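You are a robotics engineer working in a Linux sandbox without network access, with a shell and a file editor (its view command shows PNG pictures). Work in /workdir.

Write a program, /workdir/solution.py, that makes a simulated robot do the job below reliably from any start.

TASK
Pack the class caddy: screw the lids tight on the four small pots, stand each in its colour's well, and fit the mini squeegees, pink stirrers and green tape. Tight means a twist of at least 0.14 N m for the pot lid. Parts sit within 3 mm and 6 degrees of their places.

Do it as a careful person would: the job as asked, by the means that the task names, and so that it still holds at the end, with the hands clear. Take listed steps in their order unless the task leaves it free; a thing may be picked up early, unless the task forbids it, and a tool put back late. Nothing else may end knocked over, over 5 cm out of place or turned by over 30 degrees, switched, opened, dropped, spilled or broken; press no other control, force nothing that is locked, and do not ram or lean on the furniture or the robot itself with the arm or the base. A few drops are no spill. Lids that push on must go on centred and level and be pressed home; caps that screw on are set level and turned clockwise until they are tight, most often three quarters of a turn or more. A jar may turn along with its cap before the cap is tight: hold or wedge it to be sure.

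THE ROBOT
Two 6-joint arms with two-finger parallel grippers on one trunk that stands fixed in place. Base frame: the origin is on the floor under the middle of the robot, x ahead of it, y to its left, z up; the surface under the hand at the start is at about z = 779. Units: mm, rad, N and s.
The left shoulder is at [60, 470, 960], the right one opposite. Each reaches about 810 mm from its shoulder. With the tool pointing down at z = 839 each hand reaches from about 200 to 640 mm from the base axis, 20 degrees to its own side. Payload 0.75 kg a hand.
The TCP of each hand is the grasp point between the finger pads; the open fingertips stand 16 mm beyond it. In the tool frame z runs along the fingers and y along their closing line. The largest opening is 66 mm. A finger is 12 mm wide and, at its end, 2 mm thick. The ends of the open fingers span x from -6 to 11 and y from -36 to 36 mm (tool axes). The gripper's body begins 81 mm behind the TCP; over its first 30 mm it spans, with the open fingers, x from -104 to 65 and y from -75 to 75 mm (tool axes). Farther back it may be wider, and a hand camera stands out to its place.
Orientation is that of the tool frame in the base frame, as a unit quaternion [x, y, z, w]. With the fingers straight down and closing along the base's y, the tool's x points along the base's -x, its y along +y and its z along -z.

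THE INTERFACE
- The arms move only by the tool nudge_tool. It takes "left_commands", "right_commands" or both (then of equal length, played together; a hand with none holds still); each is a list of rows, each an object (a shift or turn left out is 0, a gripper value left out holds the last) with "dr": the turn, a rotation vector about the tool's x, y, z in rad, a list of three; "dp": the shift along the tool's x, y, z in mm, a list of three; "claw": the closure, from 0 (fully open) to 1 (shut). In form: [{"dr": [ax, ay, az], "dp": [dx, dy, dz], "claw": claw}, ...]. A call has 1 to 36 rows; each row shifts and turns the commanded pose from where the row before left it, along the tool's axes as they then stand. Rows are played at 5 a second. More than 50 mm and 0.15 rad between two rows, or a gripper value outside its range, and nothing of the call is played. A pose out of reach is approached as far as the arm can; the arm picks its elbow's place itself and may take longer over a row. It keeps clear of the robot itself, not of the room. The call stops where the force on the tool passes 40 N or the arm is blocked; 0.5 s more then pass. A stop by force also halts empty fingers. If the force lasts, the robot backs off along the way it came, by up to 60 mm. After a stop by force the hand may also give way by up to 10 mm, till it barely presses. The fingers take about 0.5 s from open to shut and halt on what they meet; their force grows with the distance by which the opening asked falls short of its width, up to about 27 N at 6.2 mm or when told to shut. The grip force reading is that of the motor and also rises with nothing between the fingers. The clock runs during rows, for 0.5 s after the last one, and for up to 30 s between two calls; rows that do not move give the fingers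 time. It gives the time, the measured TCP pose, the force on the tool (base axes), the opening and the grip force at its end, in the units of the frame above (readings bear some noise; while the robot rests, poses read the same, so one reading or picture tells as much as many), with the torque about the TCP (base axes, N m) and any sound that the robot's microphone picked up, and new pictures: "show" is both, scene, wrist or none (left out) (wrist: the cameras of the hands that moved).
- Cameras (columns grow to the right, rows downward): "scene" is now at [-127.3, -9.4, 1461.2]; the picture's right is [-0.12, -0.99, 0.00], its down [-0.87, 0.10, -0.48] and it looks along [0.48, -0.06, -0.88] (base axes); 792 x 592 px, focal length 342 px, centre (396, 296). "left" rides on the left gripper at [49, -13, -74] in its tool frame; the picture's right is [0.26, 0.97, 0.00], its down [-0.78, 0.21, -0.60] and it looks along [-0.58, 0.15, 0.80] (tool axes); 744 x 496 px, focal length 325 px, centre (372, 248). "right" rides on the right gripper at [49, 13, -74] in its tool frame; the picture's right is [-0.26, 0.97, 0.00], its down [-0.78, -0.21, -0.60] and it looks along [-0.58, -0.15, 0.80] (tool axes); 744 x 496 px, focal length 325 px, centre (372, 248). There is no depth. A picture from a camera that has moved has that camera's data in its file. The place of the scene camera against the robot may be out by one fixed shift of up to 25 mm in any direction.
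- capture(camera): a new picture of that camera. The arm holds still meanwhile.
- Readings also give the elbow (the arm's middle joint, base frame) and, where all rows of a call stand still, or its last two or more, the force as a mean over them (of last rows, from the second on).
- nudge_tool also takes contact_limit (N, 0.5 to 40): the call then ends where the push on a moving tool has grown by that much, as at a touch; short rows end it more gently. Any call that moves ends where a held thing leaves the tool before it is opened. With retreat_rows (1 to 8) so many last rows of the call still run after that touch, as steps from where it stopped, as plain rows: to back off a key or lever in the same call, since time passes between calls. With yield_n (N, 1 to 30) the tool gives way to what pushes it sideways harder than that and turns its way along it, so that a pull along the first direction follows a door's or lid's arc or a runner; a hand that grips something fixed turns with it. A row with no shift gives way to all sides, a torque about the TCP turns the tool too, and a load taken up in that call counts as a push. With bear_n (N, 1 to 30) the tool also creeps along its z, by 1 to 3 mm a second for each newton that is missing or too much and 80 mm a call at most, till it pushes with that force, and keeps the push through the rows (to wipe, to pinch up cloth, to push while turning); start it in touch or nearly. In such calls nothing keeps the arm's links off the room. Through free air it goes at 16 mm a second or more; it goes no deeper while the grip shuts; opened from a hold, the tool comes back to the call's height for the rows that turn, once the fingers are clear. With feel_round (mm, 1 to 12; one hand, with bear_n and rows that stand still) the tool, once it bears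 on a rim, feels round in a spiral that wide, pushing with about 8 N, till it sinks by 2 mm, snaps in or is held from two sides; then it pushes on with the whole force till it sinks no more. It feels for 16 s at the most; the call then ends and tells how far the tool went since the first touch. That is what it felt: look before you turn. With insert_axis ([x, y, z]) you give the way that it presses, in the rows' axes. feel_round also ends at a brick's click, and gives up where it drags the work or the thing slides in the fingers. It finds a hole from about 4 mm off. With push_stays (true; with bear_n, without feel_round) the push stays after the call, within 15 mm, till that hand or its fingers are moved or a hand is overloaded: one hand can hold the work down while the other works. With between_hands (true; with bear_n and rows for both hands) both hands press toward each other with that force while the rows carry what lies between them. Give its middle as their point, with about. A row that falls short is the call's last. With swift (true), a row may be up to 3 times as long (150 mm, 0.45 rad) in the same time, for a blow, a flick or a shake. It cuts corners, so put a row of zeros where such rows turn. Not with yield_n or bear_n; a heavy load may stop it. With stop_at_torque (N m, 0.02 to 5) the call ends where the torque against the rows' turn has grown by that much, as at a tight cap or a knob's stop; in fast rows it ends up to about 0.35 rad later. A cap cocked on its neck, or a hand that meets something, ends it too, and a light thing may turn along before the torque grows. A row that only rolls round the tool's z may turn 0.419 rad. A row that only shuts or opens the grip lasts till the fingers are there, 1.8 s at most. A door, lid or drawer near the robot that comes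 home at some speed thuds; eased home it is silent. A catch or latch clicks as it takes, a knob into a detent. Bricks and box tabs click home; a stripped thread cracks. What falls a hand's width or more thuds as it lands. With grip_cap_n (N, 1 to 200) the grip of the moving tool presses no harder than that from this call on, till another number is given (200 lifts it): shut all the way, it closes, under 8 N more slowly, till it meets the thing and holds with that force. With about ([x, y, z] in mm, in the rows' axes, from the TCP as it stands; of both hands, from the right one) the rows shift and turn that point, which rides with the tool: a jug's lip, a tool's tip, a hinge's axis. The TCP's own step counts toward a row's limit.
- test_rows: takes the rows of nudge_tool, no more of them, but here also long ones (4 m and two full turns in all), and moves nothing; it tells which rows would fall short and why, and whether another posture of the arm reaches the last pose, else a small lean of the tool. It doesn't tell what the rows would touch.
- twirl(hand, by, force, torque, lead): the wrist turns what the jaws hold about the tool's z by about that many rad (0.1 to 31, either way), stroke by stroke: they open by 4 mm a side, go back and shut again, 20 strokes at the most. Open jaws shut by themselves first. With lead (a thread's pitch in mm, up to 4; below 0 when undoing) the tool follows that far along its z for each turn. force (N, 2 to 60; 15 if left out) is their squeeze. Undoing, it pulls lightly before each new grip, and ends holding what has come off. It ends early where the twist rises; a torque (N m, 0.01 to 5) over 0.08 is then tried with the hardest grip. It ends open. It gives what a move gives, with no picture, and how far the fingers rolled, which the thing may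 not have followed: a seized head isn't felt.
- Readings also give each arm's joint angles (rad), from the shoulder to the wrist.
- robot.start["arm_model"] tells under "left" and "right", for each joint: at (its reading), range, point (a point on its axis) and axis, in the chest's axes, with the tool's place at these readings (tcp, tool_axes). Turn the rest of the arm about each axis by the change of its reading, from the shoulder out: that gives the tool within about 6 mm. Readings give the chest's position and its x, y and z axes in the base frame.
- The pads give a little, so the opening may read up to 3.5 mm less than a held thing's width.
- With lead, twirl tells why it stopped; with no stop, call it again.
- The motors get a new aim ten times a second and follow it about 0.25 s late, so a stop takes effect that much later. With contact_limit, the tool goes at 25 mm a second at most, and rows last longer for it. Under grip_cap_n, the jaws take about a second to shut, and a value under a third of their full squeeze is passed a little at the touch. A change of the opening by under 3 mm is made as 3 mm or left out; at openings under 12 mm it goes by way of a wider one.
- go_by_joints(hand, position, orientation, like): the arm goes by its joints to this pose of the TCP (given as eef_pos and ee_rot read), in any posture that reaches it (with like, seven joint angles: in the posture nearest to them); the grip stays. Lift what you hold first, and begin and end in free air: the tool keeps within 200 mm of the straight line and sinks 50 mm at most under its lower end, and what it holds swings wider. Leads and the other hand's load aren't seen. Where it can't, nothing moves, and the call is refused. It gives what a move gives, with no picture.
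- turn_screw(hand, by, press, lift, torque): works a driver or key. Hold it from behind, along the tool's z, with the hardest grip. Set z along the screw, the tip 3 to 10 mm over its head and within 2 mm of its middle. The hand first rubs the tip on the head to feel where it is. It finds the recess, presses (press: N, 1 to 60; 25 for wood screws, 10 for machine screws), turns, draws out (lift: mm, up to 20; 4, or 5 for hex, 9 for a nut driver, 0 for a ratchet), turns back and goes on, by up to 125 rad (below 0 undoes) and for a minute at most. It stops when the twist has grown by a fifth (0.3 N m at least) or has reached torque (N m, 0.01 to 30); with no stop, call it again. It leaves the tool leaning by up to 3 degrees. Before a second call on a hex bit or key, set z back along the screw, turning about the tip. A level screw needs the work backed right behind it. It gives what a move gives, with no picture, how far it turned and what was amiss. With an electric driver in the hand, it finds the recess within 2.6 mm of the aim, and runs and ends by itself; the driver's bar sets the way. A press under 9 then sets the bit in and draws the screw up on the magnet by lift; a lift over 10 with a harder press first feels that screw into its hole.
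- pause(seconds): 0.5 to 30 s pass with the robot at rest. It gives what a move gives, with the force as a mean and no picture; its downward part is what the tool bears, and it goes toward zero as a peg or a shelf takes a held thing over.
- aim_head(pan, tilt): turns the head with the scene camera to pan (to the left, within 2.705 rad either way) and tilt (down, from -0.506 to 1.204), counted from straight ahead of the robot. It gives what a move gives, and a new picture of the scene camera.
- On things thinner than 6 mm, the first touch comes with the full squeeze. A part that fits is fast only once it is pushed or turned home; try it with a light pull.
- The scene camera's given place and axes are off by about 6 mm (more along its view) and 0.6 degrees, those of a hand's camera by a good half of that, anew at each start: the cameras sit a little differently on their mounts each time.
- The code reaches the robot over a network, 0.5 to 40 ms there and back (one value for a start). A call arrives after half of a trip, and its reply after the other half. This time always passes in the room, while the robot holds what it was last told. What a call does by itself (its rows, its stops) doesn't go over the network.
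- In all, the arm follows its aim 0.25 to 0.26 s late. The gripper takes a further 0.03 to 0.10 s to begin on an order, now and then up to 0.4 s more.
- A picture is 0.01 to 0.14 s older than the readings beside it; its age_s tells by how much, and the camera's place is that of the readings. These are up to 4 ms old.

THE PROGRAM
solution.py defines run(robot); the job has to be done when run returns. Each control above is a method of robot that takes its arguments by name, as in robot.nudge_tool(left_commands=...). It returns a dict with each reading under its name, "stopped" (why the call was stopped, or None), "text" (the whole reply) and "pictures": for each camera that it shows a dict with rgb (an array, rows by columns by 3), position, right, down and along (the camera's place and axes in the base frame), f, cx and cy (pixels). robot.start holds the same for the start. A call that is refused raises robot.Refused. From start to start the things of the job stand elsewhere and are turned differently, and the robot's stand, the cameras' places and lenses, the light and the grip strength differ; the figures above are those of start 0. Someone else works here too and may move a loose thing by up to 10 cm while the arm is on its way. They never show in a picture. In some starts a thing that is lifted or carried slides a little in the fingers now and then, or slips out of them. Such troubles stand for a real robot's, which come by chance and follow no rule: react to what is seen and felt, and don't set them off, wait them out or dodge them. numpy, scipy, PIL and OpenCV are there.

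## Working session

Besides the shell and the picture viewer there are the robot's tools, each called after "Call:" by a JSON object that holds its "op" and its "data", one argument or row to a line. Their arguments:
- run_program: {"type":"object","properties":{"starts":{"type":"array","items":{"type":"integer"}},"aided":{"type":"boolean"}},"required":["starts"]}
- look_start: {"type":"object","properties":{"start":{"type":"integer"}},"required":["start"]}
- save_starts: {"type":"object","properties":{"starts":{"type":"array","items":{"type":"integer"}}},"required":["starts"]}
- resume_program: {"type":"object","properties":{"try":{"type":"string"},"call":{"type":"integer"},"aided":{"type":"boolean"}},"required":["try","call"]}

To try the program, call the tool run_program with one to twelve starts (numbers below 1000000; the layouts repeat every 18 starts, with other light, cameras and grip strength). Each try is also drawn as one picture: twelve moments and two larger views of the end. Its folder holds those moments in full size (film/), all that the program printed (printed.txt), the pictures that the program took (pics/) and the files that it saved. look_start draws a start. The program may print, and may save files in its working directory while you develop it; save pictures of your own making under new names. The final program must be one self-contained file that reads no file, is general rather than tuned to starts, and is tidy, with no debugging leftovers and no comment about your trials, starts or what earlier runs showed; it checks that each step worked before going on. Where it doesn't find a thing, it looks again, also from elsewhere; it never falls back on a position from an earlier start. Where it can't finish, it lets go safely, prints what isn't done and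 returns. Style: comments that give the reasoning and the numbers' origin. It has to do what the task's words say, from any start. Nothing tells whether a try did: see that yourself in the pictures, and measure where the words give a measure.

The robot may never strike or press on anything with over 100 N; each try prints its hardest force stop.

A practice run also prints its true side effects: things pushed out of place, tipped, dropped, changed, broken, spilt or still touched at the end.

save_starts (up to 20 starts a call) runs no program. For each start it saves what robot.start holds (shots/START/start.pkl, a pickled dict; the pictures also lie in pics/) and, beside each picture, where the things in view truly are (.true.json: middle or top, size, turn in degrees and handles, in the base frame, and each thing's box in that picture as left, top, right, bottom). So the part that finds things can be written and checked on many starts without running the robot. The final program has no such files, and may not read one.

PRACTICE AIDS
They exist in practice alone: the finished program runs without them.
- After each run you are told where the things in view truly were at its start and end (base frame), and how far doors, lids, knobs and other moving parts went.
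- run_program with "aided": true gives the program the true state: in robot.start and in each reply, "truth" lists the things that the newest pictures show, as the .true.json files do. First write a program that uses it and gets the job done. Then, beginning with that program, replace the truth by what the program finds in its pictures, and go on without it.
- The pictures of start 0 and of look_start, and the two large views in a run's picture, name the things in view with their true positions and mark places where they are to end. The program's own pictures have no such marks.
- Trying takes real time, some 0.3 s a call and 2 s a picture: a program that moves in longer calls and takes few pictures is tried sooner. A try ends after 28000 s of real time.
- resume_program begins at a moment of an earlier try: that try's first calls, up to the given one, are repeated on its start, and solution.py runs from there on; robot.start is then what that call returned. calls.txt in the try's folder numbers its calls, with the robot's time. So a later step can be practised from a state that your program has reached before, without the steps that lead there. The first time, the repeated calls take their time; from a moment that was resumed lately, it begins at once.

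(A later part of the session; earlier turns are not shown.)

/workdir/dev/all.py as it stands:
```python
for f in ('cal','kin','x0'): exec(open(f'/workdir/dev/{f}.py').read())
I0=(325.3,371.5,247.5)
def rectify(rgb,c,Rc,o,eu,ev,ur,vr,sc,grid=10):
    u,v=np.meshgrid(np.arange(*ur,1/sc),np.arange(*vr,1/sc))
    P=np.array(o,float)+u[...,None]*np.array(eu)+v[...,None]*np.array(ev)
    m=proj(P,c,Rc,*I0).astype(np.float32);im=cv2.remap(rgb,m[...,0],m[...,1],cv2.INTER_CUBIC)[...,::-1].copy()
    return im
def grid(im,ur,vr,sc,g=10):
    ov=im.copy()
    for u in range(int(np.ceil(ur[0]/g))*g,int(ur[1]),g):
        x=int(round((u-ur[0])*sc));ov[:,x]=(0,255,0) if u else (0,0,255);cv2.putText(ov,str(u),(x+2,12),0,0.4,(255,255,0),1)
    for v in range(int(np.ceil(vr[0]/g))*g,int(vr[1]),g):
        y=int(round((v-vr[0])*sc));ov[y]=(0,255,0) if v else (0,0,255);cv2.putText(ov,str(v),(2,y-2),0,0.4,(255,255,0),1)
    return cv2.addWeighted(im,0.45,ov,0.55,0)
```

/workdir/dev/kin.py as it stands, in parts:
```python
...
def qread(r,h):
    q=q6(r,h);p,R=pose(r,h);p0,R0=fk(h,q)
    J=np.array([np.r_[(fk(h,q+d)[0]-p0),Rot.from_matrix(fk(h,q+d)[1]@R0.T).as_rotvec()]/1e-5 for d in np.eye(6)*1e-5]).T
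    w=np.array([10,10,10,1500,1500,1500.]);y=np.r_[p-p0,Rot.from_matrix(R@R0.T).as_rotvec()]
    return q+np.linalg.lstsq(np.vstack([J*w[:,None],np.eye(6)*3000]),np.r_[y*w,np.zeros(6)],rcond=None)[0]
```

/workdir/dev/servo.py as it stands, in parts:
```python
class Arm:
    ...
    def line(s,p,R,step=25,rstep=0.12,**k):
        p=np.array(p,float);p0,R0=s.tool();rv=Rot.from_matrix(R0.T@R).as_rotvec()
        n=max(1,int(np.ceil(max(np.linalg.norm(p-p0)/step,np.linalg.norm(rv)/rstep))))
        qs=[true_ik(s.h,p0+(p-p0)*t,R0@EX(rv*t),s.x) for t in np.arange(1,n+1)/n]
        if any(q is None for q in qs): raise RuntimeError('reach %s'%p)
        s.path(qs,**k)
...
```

Call:
{"op": "run_program", "data": {
  "starts": [0],
  "aided": true
}}

```text
start 0: the program ran to its end; ended at 157 s after 160 calls; force stops 0; side effects: none; picture: runs/007_start0/film.png
truly, at the start (base frame, mm): class caddy middle [438.0, 44.0, 800.0], turned -97.0 degrees; red paste pot middle [280.0, 167.0, 797.0], turned 171.0 degrees; yellow paste pot middle [415.0, 285.0, 797.0], turned -96.0 degrees; white paste pot middle [312.0, 288.0, 797.0], turned -155.0 degrees; blue paste pot middle [489.0, 253.0, 797.0], turned -1.0 degrees; mini squeegee middle [400.0, -193.0, 810.0], turned -100.0 degrees; paddle stirrer middle [390.0, -249.0, 826.0], turned -100.0 degrees; mini squeegee middle [449.0, -202.0, 810.0], turned -100.0 degrees; paddle stirrer middle [439.0, -258.0, 826.0], turned -100.0 degrees; green tape roll middle [266.0, -225.0, 786.0], turned -122.0 degrees; pot lid middle [281.0, 90.0, 785.0], turned -164.0 degrees; pot lid middle [219.0, -5.0, 785.0], turned -126.0 degrees; pot lid middle [235.0, 234.0, 785.0], turned 173.0 degrees; pot lid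 middle [279.0, -95.0, 785.0], turned -61.0 degrees; drying block middle [421.0, -221.0, 793.0], turned -100.0 degrees; backing sheet middle [672.0, 110.0, 779.0], its own corners [[522.0, 340.0, 779.0], [522.0, -120.0, 779.0], [822.0, -120.0, 779.0], [822.0, 340.0, 779.0]], 100% lying open
truly, at the end (base frame, mm): class caddy middle [438.0, 44.0, 800.0], turned -97.0 degrees; red paste pot middle [280.0, 167.0, 797.0], turned 171.0 degrees; yellow paste pot middle [415.0, 285.0, 797.0], turned -96.0 degrees; white paste pot middle [312.0, 288.0, 797.0], turned -155.0 degrees; blue paste pot middle [489.0, 253.0, 797.0], turned -1.0 degrees; mini squeegee middle [400.0, -193.0, 810.0], turned -100.0 degrees; paddle stirrer middle [390.0, -249.0, 826.0], turned -100.0 degrees; mini squeegee middle [449.0, -202.0, 810.0], turned -100.0 degrees; paddle stirrer middle [439.0, -258.0, 826.0], turned -100.0 degrees; green tape roll middle [266.0, -225.0, 786.0], turned -122.0 degrees; pot lid middle [281.0, 90.0, 785.0], turned -164.0 degrees; pot lid middle [219.0, -5.0, 785.0], turned -126.0 degrees; pot lid middle [235.0, 234.0, 785.0], turned 173.0 degrees; pot lid middle [279.0, -95.0, 785.0], turned -61.0 degrees; drying block middle [421.0, -221.0, 793.0], turned -100.0 degrees; backing sheet middle [672.0, 110.0, 779.0], its own corners [[522.0, 340.0, 779.0], [522.0, -120.0, 779.0], [822.0, -120.0, 779.0], [822.0, 340.0, 779.0]], 100% lying open
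-3.7, -0.7]
 cmd [  0.   0.   0.   0. -12.   0.] q [ -0.5   8.6 -11.6  10.3   0.9 -12.7] F [-4.4, -2.9, 0.0]
 cmd [  0.   0.   0.   0. -16.   0.] q [ -0.7   8.4 -11.5   6.3  -3.9  -5.7] F [-3.5, -3.1, -0.1]
 cmd [  0.   0.   0.   0. -20.   0.] q [ -0.7   8.4 -11.6   6.4  -4.   -5.7] F [-2.0, -0.5, 0.7]
 cmd [  0.   0.   0.   0. -16.   0.] q [ -0.7   8.5 -11.6   5.7  -6.   -5.1] F [1.4, 3.0, 1.6]
 cmd [  0.   0.   0.   0. -12.   0.] q [ -0.6   8.6 -11.7   5.5  -6.2  -5.4] F [-3.0, -4.3, -1.4]
 cmd [ 0.  0.  0.  0. -8.  0.] q [-0.6  8.4 -4.7  5.4 -6.1 -1.5] F [6.4, 6.0, 0.6]
 cmd [ 0.  0.  0.  0. -4.  0.] q [-0.7  8.3 -4.6  5.4 -6.  -1.5] F [3.6, 4.9, 0.6]
 cmd [0. 0. 0. 0. 0. 0.] q [-0.4  8.7 -3.3  5.3 -5.9 -1.8] F [0.9, 2.1, -1.3]
joint 5
 cmd [0. 0. 0. 0. 0. 4.] q [-0.7  8.6 -3.4  5.2  3.   1.3] F [-4.5, -5.9, -1.5]
 cmd [0. 0. 0. 0. 0. 8.] q [-0.7  8.4 -3.5  5.1  3.1  1.3] F [-5.5, -5.4, -1.8]
 cmd [ 0.  0.  0.  0.  0. 12.] q [-0.6  8.4 -3.7  5.3  2.7  1.4] F [5.9, 7.6, 0.8]
 cmd [ 0.  0.  0.  0.  0. 16.] q [-0.6  7.7 -3.1  5.8  2.9  8.6] F [-1.7, -1.7, -2.0]
 cmd [ 0.  0.  0.  0.  0. 20.] q [-0.7  7.6 -3.2  5.5  2.7  8.6] F [-6.6, -6.9, -1.1]
 cmd [ 0.  0.  0.  0.  0. 16.] q [-0.6  7.5 -3.4  5.5  2.7  8.6] F [-5.6, -6.8, -2.1]
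 cmd [ 0.  0.  0.  0.  0. 12.] q [-0.3  7.6 -4.   5.6  2.9  8.6] F [-5.7, -6.0, -1.4]
 cmd [0. 0. 0. 0. 0. 8.] q [-0.7  7.8 -9.8  5.7  8.3  6.7] F [-8.3, -9.7, -2.3]
 cmd [0. 0. 0. 0. 0. 4.] q [ -0.8   8.5 -10.4   5.9   8.1  -0.1] F [-2.3, -2.7, -0.3]
 cmd [0. 0. 0. 0. 0. 0.] q [ -0.6   8.5 -10.4   6.4   8.   -5.8] F [-2.9, -1.5, 0.3]
 cmd [ 0.  0.  0.  0.  0. -4.] q [ -0.7   8.5 -10.5   6.6   8.   -5.4] F [-2.2, -2.5, -0.2]
 cmd [ 0.  0.  0.  0.  0. -8.] q [ -0.6   8.5 -10.5   6.5   8.  -12.7] F [-2.2, -3.7, 0.1]
 cmd [  0.   0.   0.   0.   0. -12.] q [ -0.6   8.6 -10.8   6.7   7.5 -19.4] F [3.2, 5.4, 1.2]
 cmd [  0.   0.   0.   0.   0. -16.] q [ -0.6   8.7 -10.7   6.7   7.5 -19.4] F [3.4, 4.5, 2.1]
 cmd [  0.   0.   0.   0.   0. -20.] q [ -0.6   8.7 -10.4   6.4   5.9 -24.6] F [3.3, 4.6, 0.5]
 cmd [  0.   0.   0.   0.   0. -16.] q [ -0.6   8.8 -10.3   6.4   5.9 -24.6] F [3.8, 4.2, 2.0]
 cmd [  0.   0.   0.   0.   0. -12.] q [ -0.6   8.4  -8.7   6.7   4.7 -14.4] F [4.5, 5.1, 0.5]
 cmd [ 0.  0.  0.  0.  0. -8.] q [ -0.7   8.5  -8.7   6.6   5.  -14.1] F [3.2, 3.8, 0.8]
 cmd [ 0.  0.  0.  0.  0. -4.] q [ -0.6   8.4  -8.5   6.8   5.3 -14.1] F [3.3, 3.7, 1.1]
 cmd [0. 0. 0. 0. 0. 0.] q [-0.4  8.5 -8.4  6.5  5.2 -1.5] F [1.0, 1.6, 1.0]
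```

```bash
cd /workdir && cat > /tmp/pl.py <<'E'
exec(open('/workdir/dev/all.py').read())
import sys
log=pickle.load(open(sys.argv[1]+'/log.pkl','rb'));h=sys.argv[2];i0=int(sys.argv[3])
Q=np.array([qread(r,h) for r in log[i0:]]);C=np.array([r['qc'][h] for r in log[i0:]])
C=np.vstack([C[1:],C[-1:]])
im=np.full((6*170,1500,3),255,np.uint8);sx=1480/len(Q)
for j in range(6):
    cv2.line(im,(0,j*170+85),(1500,j*170+85),(200,200,200))
    for k in (-20,-10,10,20): cv2.line(im,(0,int(j*170+85-k*2.5)),(1500,int(j*170+85-k*2.5)),(235,235,235))
    for A,col in((C,(255,0,0)),(Q,(0,0,255))):
        pts=np.c_[np.arange(len(A))*sx+10,j*170+85-(A[:,j]-C[0,j])*2500].astype(np.int32);cv2.polylines(im,[pts],False,col)
cv2.imwrite('/tmp/a.png',im)
E
python3 /tmp/pl.py runs/007_start0 right 1; grep -n "" runs/007_start0/printed.txt | sed -n 1,40p
```

```text
1:start cmd [0. 0. 0. 0. 0. 0.] q [-0.9  0.5 -3.2 10.5  7.9 -8.6] F [-9.4, -10.2, 0.9]
2:pause cmd [0. 0. 0. 0. 0. 0.] q [-1.   1.7 -4.2 10.1  6.3 -8.6] F [-11.0, -11.8, -0.2]
3:pause cmd [0. 0. 0. 0. 0. 0.] q [-1.   1.7 -4.6 10.1  6.  -8.6] F [-9.6, -10.8, 0.9]
4:joint 0
5: cmd [1.5 0.  0.  0.  0.  0. ] q [-1.   2.2 -5.9 10.2  6.4 -8.7] F [-9.2, -10.8, 0.1]
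6: cmd [3. 0. 0. 0. 0. 0.] q [-1.2  2.2 -6.2 10.1  6.3 -8.7] F [-9.0, -8.6, 0.2]
7: cmd [4.5 0.  0.  0.  0.  0. ] q [ 0.8  2.3 -6.3  8.4  5.7 -7.7] F [-5.4, -6.1, 0.1]
8: cmd [6. 0. 0. 0. 0. 0.] q [ 3.6  2.6 -6.9  8.2  6.  -5.5] F [-8.9, -10.8, -0.2]
9: cmd [7.5 0.  0.  0.  0.  0. ] q [ 5.3  3.3 -8.2  6.4  6.5 -1.5] F [-9.4, -9.9, 0.3]
10: cmd [9. 0. 0. 0. 0. 0.] q [ 5.6  3.9 -8.2  6.4  1.3 -1.5] F [-1.6, -1.1, 2.1]
11: cmd [7.5 0.  0.  0.  0.  0. ] q [ 5.6  3.5 -6.8  6.4  0.8 -3.4] F [-1.0, -0.7, 2.3]
12: cmd [6. 0. 0. 0. 0. 0.] q [ 5.5  3.6 -6.7  6.5 -1.  -5.4] F [5.7, 6.5, 2.8]
13: cmd [4.5 0.  0.  0.  0.  0. ] q [ 4.2  3.8 -6.5  6.8 -2.3 -5.5] F [4.3, 5.6, 3.1]
14: cmd [3. 0. 0. 0. 0. 0.] q [ 4.2  3.9 -4.5  6.6 -2.3 -5.5] F [6.2, 7.2, 1.8]
15: cmd [1.5 0.  0.  0.  0.  0. ] q [ 4.   4.  -4.4  1.5  6.1 -1.5] F [0.4, 0.7, 1.6]
16: cmd [0. 0. 0. 0. 0. 0.] q [ 2.4  3.9 -4.4  1.7  6.  -1.5] F [-1.7, -2.7, 0.9]
17: cmd [-1.5  0.   0.   0.   0.   0. ] q [ 1.   4.  -4.3  1.8  6.1 -3.4] F [-1.1, -0.8, 1.0]
18: cmd [-3.  0.  0.  0.  0.  0.] q [ 1.   4.  -4.6  2.   4.5 -3.2] F [3.9, 5.9, 2.8]
19: cmd [-4.5  0.   0.   0.   0.   0. ] q [-1.7  4.3 -4.4  1.6  2.9 -5.3] F [3.0, 2.8, 1.7]
20: cmd [-6.  0.  0.  0.  0.  0.] q [-4.9  4.6 -8.1  8.6 11.8 -7.4] F [-12.3, -13.2, -1.7]
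21: cmd [-7.5  0.   0.   0.   0.   0. ] q [-5.9  4.9 -8.6  8.7 11.6 -7.6] F [-6.9, -7.1, -0.2]
22: cmd [-9.  0.  0.  0.  0.  0.] q [-7.   4.7 -8.6 10.1 12.  -8.5] F [-6.4, -6.9, -0.3]
23: cmd [-7.5  0.   0.   0.   0.   0. ] q [-7.1  4.6 -8.8 10.3 11.7 -8.5] F [-7.1, -8.0, 0.4]
24: cmd [-6.  0.  0.  0.  0.  0.] q [ -7.1   5.2 -10.   10.4  12.1  -8.5] F [-9.1, -10.0, -0.9]
25: cmd [-4.5  0.   0.   0.   0.   0. ] q [ -7.1   5.1 -10.1  10.4  12.2  -8.5] F [-3.3, -4.1, -0.8]
26: cmd [-3.  0.  0.  0.  0.  0.] q [ -6.6   5.1 -10.2  10.1  13.  -10.9] F [-3.0, -3.4, 0.9]
27: cmd [-1.5  0.   0.   0.   0.   0. ] q [ -4.1   5.1 -10.3  10.4  12.8 -10.8] F [1.3, 1.5, 1.4]
28: cmd [0. 0. 0. 0. 0. 0.] q [ -1.5   4.9 -10.   10.3  12.1 -10.6] F [0.3, -0.3, 0.6]
29:joint 1
30: cmd [0. 3. 0. 0. 0. 0.] q [-1.5  5.  -9.9 10.4 12.3 -7.4] F [0.6, 1.5, 2.0]
31: cmd [0. 6. 0. 0. 0. 0.] q [-1.2  5.3 -8.2  8.5  4.7 -5.4] F [4.7, 4.2, 2.7]
32: cmd [0. 9. 0. 0. 0. 0.] q [-1.4  6.  -2.9  5.7 -1.1 -0.3] F [4.3, 5.5, 3.7]
33: cmd [ 0. 12.  0.  0.  0.  0.] q [-1.2  5.7 -1.4  5.5 -1.6 -0.5] F [-1.6, -2.7, 2.1]
34: cmd [ 0. 15.  0.  0.  0.  0.] q [-1.1 12.4 -1.2  5.5  6.1 -1.6] F [-10.6, -12.5, -0.2]
35: cmd [ 0. 18.  0.  0.  0.  0.] q [-1.3 15.2 -3.2  5.3  6.5 -0.7] F [-7.1, -7.2, 1.0]
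36: cmd [ 0. 21.  0.  0.  0.  0.] q [-1.1 15.8 -3.1  3.5  6.5  1.4] F [-4.9, -5.3, 2.3]
37: cmd [ 0. 24.  0.  0.  0.  0.] q [-0.8 17.4 -3.1  6.6  5.9 -8.2] F [-3.7, -3.8, 2.9]
38: cmd [ 0. 27.  0.  0.  0.  0.] q [-1.1 19.4 -3.1  6.6  1.1 -7.6] F [-0.6, -0.8, 4.0]
39: cmd [ 0. 30.  0.  0.  0.  0.] q [-0.8 23.8 -2.9  6.6 -1.2 -7.5] F [-0.7, -1.3, 3.1]
40: cmd [ 0. 27.  0.  0.  0.  0.] q [-0.8 24.3 -3.   6.6 -1.1 -7.5] F [-4.4, -4.7, 0.6]
```

View /tmp/a.png

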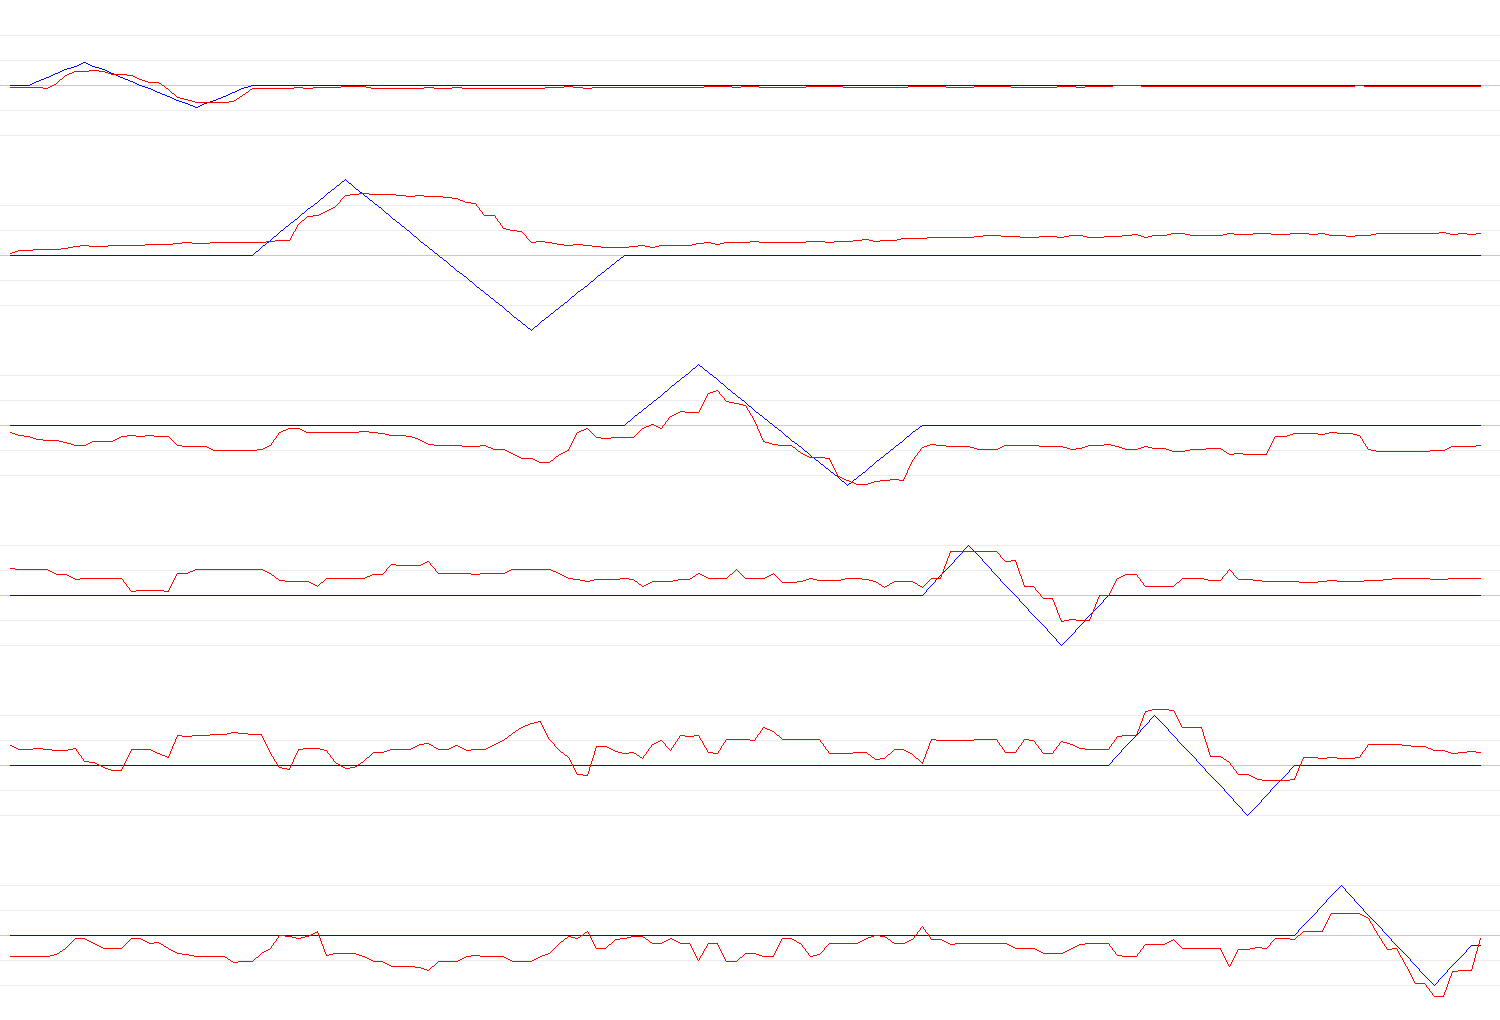

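```bash
cd /workdir && ls -la . dev runs && cat dev/base.py dev/kin.py dev/x0.py dev/servo.py dev/mk.sh
```

```text
.:
total 40
drwxr-xr-x  7 agent agent 4096 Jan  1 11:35 .
drwxr-xr-x 22 root  root  4096 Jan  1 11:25 ..
drwxr-xr-x  2 agent agent 4096 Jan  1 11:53 dev
drwxr-xr-x  2 agent agent 4096 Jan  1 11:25 pics
drwxr-xr-x  8 agent agent 4096 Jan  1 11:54 runs
drwxr-xr-x 20 agent agent 4096 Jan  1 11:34 shots
-rw-r--r--  1 agent agent 8811 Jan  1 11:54 solution.py
drwxr-xr-x  3 agent agent 4096 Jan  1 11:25 start0

dev:
total 44
drwxr-xr-x 2 agent agent 4096 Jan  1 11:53 .
drwxr-xr-x 7 agent agent 4096 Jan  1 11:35 ..
-rw-r--r-- 1 agent agent  856 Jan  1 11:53 all.py
-rw-r--r-- 1 agent agent 3589 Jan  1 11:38 base.py
-rw-r--r-- 1 agent agent 4237 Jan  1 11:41 cal.py
-rw-r--r-- 1 agent agent 1067 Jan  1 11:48 kin.py
-rw-r--r-- 1 agent agent  183 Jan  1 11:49 mk.sh
-rw-r--r-- 1 agent agent  761 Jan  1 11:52 mont.py
-rw-r--r-- 1 agent agent 3088 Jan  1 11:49 servo.py
-rw-r--r-- 1 agent agent  358 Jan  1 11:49 x0.py

runs:
total 32
drwxr-xr-x 8 agent agent 4096 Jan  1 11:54 .
drwxr-xr-x 7 agent agent 4096 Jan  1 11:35 ..
drwxr-xr-x 3 agent agent 4096 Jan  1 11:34 002_start1
drwxr-xr-x 4 agent agent 4096 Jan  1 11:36 003_start0
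drwxr-xr-x 4 agent agent 4096 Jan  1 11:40 004_start0
drwxr-xr-x 4 agent agent 4096 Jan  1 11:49 005_start0
drwxr-xr-x 4 agent agent 4096 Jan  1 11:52 006_start0
drwxr-xr-x 4 agent agent 4096 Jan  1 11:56 007_start0
import numpy as np, pickle, time
from scipy.spatial.transform import Rotation as Rot
np.set_printoptions(precision=2, suppress=True, linewidth=200)
DOWN=np.array([[-1.,0,0],[0,1,0],[0,0,-1]])
def Rz(a): return Rot.from_rotvec([0,0,a]).as_matrix()
def Ry(a): return Rot.from_rotvec([0,a,0]).as_matrix()
def Rx(a): return Rot.from_rotvec([a,0,0]).as_matrix()
def pose(r,h): return np.array(r[h+'_eef_pos'],float), Rot.from_quat(r[h+'_ee_rot']).as_matrix()
def rows_to(p0,R0,p1,R1,step=30,rstep=0.14,claw=None,n=None):
    rv=Rot.from_matrix(R0.T@R1).as_rotvec()
    if n is None: n=max(1,int(np.ceil(max(np.linalg.norm(p1-p0)/step,np.linalg.norm(rv)/rstep))))
    rows=[];R=R0
    for i in range(n):
        row={'dp':list(map(float,R.T@(p1-p0)/n)),'dr':list(map(float,rv/n))}
        if claw is not None: row['claw']=claw
        rows.append(row);R=R@Rot.from_rotvec(rv/n).as_matrix()
    return rows
def show(r,h,tag=''):
    p,R=pose(r,h)
    print(tag,h,'t',r['time'],'p',p,'rv',np.degrees(Rot.from_matrix(R@DOWN.T).as_rotvec()),'F',r[h+'_force'],'T',r[h+'_ft_torque'],'w',r[h+'_width'],r[h+'_grip_force'],'q',r[h+'_joint angles'],'stop',r['stopped'])
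L1=np.hypot(300,59.55); A1=np.arctan2(59.55,300); L2=300.; L3=199.7
SH={'left':np.array([60.,470,960]),'right':np.array([60.,-470,960])}
SG={'left':-1,'right':1}
def q6(r,h):
    q=r[h+'_joint angles']; return np.array([q[0],q[1],q[3],q[4],q[5],q[6]])
def fk(h,q):
    s=SG[h]
    R=Rz(s*q[0]); p=SH[h].copy()
    R=R@Ry(q[1]); p=p+R@np.array([59.55,0,300])
    R=R@Ry(q[2]); p=p+R@np.array([0,0,L2])
    R=R@Rz(s*q[3])@Ry(q[4])@Rz(s*q[5]); p=p+R@np.array([0,0,L3])
    return p,R
def ik(h,p,R,near=None):
    s=SG[h]
    w=p-R[:,2]*L3-SH[h]
    hd=np.arctan2(w[1],w[0]); rr=np.hypot(w[0],w[1]); d=np.linalg.norm(w)
    c=(d*d-L1*L1-L2*L2)/(2*L1*L2)
    if c>1: return None
    b=np.arccos(c)
    a=np.arctan2(rr,w[2])-np.arctan2(L2*np.sin(b),L1+L2*np.cos(b))
    q1=a-A1; q2=b+A1
    M=(Rz(hd)@Ry(q1+q2)).T@R
    q4=np.arccos(np.clip(M[2,2],-1,1)); q3=np.arctan2(M[1,2],M[0,2]); q5=np.arctan2(M[2,1],-M[2,0])
    return np.array([s*hd,q1,q2,s*q3,q4,s*q5])
def toolR(head,tilt,roll=0.): return Rz(head)@Ry(-tilt)@DOWN@Rz(roll)
RANGE=np.array([[-3.05,3.05],[-1.81,1.22],[0.3,3.1],[-3.05,3.05],[-1.83,2.19],[-3.05,3.05]])
def ok(h,p,R):
    q=ik(h,p,R)
    return q is not None and np.all(q>RANGE[:,0]) and np.all(q<RANGE[:,1]) and q[4]>0.2
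def heading(h,p): return np.arctan2(p[1]-SH[h][1],p[0]-SH[h][0])
class Bot:
    def __init__(s,robot):
        s.robot=robot; s.r=robot.start; s.cmd={h:pose(s.r,h) for h in SH}; s.log=[]; s.rec('start',None)
    def rec(s,tag,h):
        d=dict(s.r); d['cmd']={k:(v[0].copy(),v[1].copy()) for k,v in s.cmd.items()}; d['tag']=tag; d['hand']=h; s.log.append(d)
    def go(s,h,p,R,pic=False,tag='',settle=1,step=30,rstep=0.14,claw=None,**k):
        p=np.array(p,float)
        rows=rows_to(*s.cmd[h],p,R,step=step,rstep=rstep,claw=claw)+[{}]*settle
        while rows:
            kk=dict(k)
            if pic and len(rows)<=36: kk['show']=pic if isinstance(pic,str) else 'wrist'
            s.r=s.robot.nudge_tool(**{h+'_commands':rows[:36]},**kk); rows=rows[36:]
        s.cmd[h]=(p,R); s.rec(tag,h)
        q=ik(h,p,R)
        print(tag,h,'t',s.r['time'],'cmd',p,'err',pose(s.r,h)[0]-p,'dq',None if q is None else np.round((q6(s.r,h)-q)*1000),'F',s.r[h+'_force'],s.r['stopped'])
    def save(s): pickle.dump(s.log,open('log.pkl','wb'))
def thing(r,name): return [t for t in r['truth'] if t['name']==name] if isinstance(r['truth'],list) else [t for t in r['truth']['things'] if t['name']==name]
CAMP={'left':np.array([49.,-13,-74]),'right':np.array([49.,13,-74])}
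CAMR={h:Rot.from_matrix(np.array([[0.2571*s,0.9664,0],[-0.7752,0.2063*s,-0.597],[-0.577,0.1535*s,0.8022]]).T).as_matrix() for h,s in(('left',1),('right',-1))}
def EX(v): return Rot.from_rotvec(v).as_matrix()
# x: base shift(3), base tilt(2), joint offsets(6), cam shift(3), cam rot(3)
def true_tool(h,q,x):
    p,R=fk(h,q+x[5:11]);B=EX([x[3],x[4],0])
    return SH[h]+x[:3]+B@(p-SH[h]),B@R
def true_cam(h,q,x):
    p,R=true_tool(h,q,x);return p+R@(CAMP[h]+x[11:14]),R@EX(x[14:17])@CAMR[h]
def true_ik(h,p,R,x):
    B=EX([x[3],x[4],0]);q=ik(h,SH[h]+B.T@(p-SH[h]-x[:3]),B.T@R)
    return None if q is None else q-x[5:11]
def qread(r,h):
    q=q6(r,h);p,R=pose(r,h);p0,R0=fk(h,q)
    J=np.array([np.r_[(fk(h,q+d)[0]-p0),Rot.from_matrix(fk(h,q+d)[1]@R0.T).as_rotvec()]/1e-5 for d in np.eye(6)*1e-5]).T
    w=np.array([10,10,10,1500,1500,1500.]);y=np.r_[p-p0,Rot.from_matrix(R@R0.T).as_rotvec()]
    return q+np.linalg.lstsq(np.vstack([J*w[:,None],np.eye(6)*3000]),np.r_[y*w,np.zeros(6)],rcond=None)[0]
X0={'left':np.array([5.59857, 1.92954, 1.91445, 0.00554, -0.00031, 0.01594, -0.00524, 0.00419, -0.02237, 0.00784, 0.06215, 3.57364, 0.628, -2.30765, -0.00436, -0.00863, -0.00026]),'right':np.array([-7.46663, 7.40144, -0.06933, -0.00124, -0.01112, 0.01812, 0.00935, -0.00038, -0.09165, -0.01107, 0.04488, -3.62862, 3.11949, 3.51428, 0.00129, 0.00133, -0.0])}
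class Arm:
    def __init__(s,bot,h,x):
        s.b=bot;s.h=h;s.x=x;s.cmd=pose(bot.r,h);s.q=qread(bot.r,h);s.qc=s.q.copy()
        s.E=np.array([[-.003,-.022,-.008,-.006,-.006,-.006],[.003,.008,.008,.006,.006,.006]])
    def tool(s): return true_tool(s.h,s.q,s.x)
    def send(s,qs,extra=(),**k):
        rows=[];p,R=s.cmd
        for q in qs:
            p1,R1=fk(s.h,q);rows+=rows_to(p,R,p1,R1,step=45,rstep=0.145);p,R=p1,R1
        rows+=list(extra)
        while rows:
            kk=dict(k)
            if len(rows)>36: kk.pop('show',None)
            s.b.call('nudge_tool',s.h,**{s.h+'_commands':rows[:36]},**kk);rows=rows[36:]
            if s.b.r['stopped']: break
        if len(qs): s.cmd=(p,R);s.qc=qs[-1]
        if s.b.r['stopped']: print('STOP',s.b.r['stopped']);s.resync()
    def resync(s): s.cmd=pose(s.b.r,s.h);s.qc=s.q.copy()
    def line(s,p,R,step=25,rstep=0.12,**k):
        p=np.array(p,float);p0,R0=s.tool();rv=Rot.from_matrix(R0.T@R).as_rotvec()
        n=max(1,int(np.ceil(max(np.linalg.norm(p-p0)/step,np.linalg.norm(rv)/rstep))))
        qs=[true_ik(s.h,p0+(p-p0)*t,R0@EX(rv*t),s.x) for t in np.arange(1,n+1)/n]
        if any(q is None for q in qs): raise RuntimeError('reach %s'%p)
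        s.path(qs,**k)
    def joint(s,p,R,**k):
        q=true_ik(s.h,np.array(p,float),R,s.x);n=int(np.ceil(np.abs((q-s.q)/[.06,.06,.1,.12,.12,.14]).max()))
        s.path([s.q+(q-s.q)*t for t in np.arange(1,n+1)/n],**k)
    def path(s,qs,**k):
        prev=s.q.copy();off=s.qc-s.q;out=[];dr=np.zeros(6)
        for q in qs:
            d=q-prev;m=np.abs(d)>0.0005;dr=np.where(m,np.sign(d),dr)
            off=np.where(m,np.where(d>0,s.E[1],s.E[0]),off);prev=np.where(m,q,prev);out.append(prev+off)
        q0=s.q.copy();s.send(out,extra=[{}],**k)
        if s.b.r['stopped']: return
        for j in range(6):
            if dr[j]!=0 and (len(qs)>1 or (s.q[j]-q0[j])*dr[j]>-0.001): s.E[int(dr[j]>0),j]=s.qc[j]-s.q[j]
    def servo(s,p,R,tol=0.5,n=6,v=False):
        p=np.array(p,float)
        for i in range(n+1):
            p0,R0=s.tool();e=p0-p;a=Rot.from_matrix(R0@R.T).as_rotvec()
            if v: print('   servo',i,e,np.degrees(a),'E',np.round(s.E*1000).astype(int).tolist())
            if i==n or (np.linalg.norm(e)<tol and np.linalg.norm(a)<0.008): return e
            s.path([true_ik(s.h,p,R,s.x)])
    def grip(s,w,**k):
        s.send([],extra=[{'claw':float(np.clip(1-w/66,0,1))},{}],**k);return s.b.r[s.h+'_width']
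    def pic(s,tag='pic'):
        s.b.call('capture',s.h,tag=tag,camera=s.h)
class Bot2:
    def __init__(s,robot,X):
        s.robot=robot;s.r=robot.start;s.log=[];s.arm={h:Arm(s,h,X[h]) for h in SH}
    def call(s,name,h,tag='',**k):
        r=getattr(s.robot,name)(**k)
        if 'left_eef_pos' in r:
            s.r=r
            for a in s.arm.values(): a.q=qread(r,a.h)
        d={**s.r,**r};d['pictures']=r.get('pictures',{});d.update(hand=h,tag=tag,name=name,args=k,qc={a.h:a.qc for a in s.arm.values()});s.log.append(d);return r
    def save(s): pickle.dump(s.log,open('log.pkl','wb'))
    def th(s,name): return thing(s.r,name)
cd /workdir; cat dev/base.py dev/kin.py dev/x0.py dev/servo.py $1 > solution.py
cat >> solution.py <<'F'
def run(robot):
    b=Bot2(robot,X0)
    try: main(b)
    finally: b.save()
F
```

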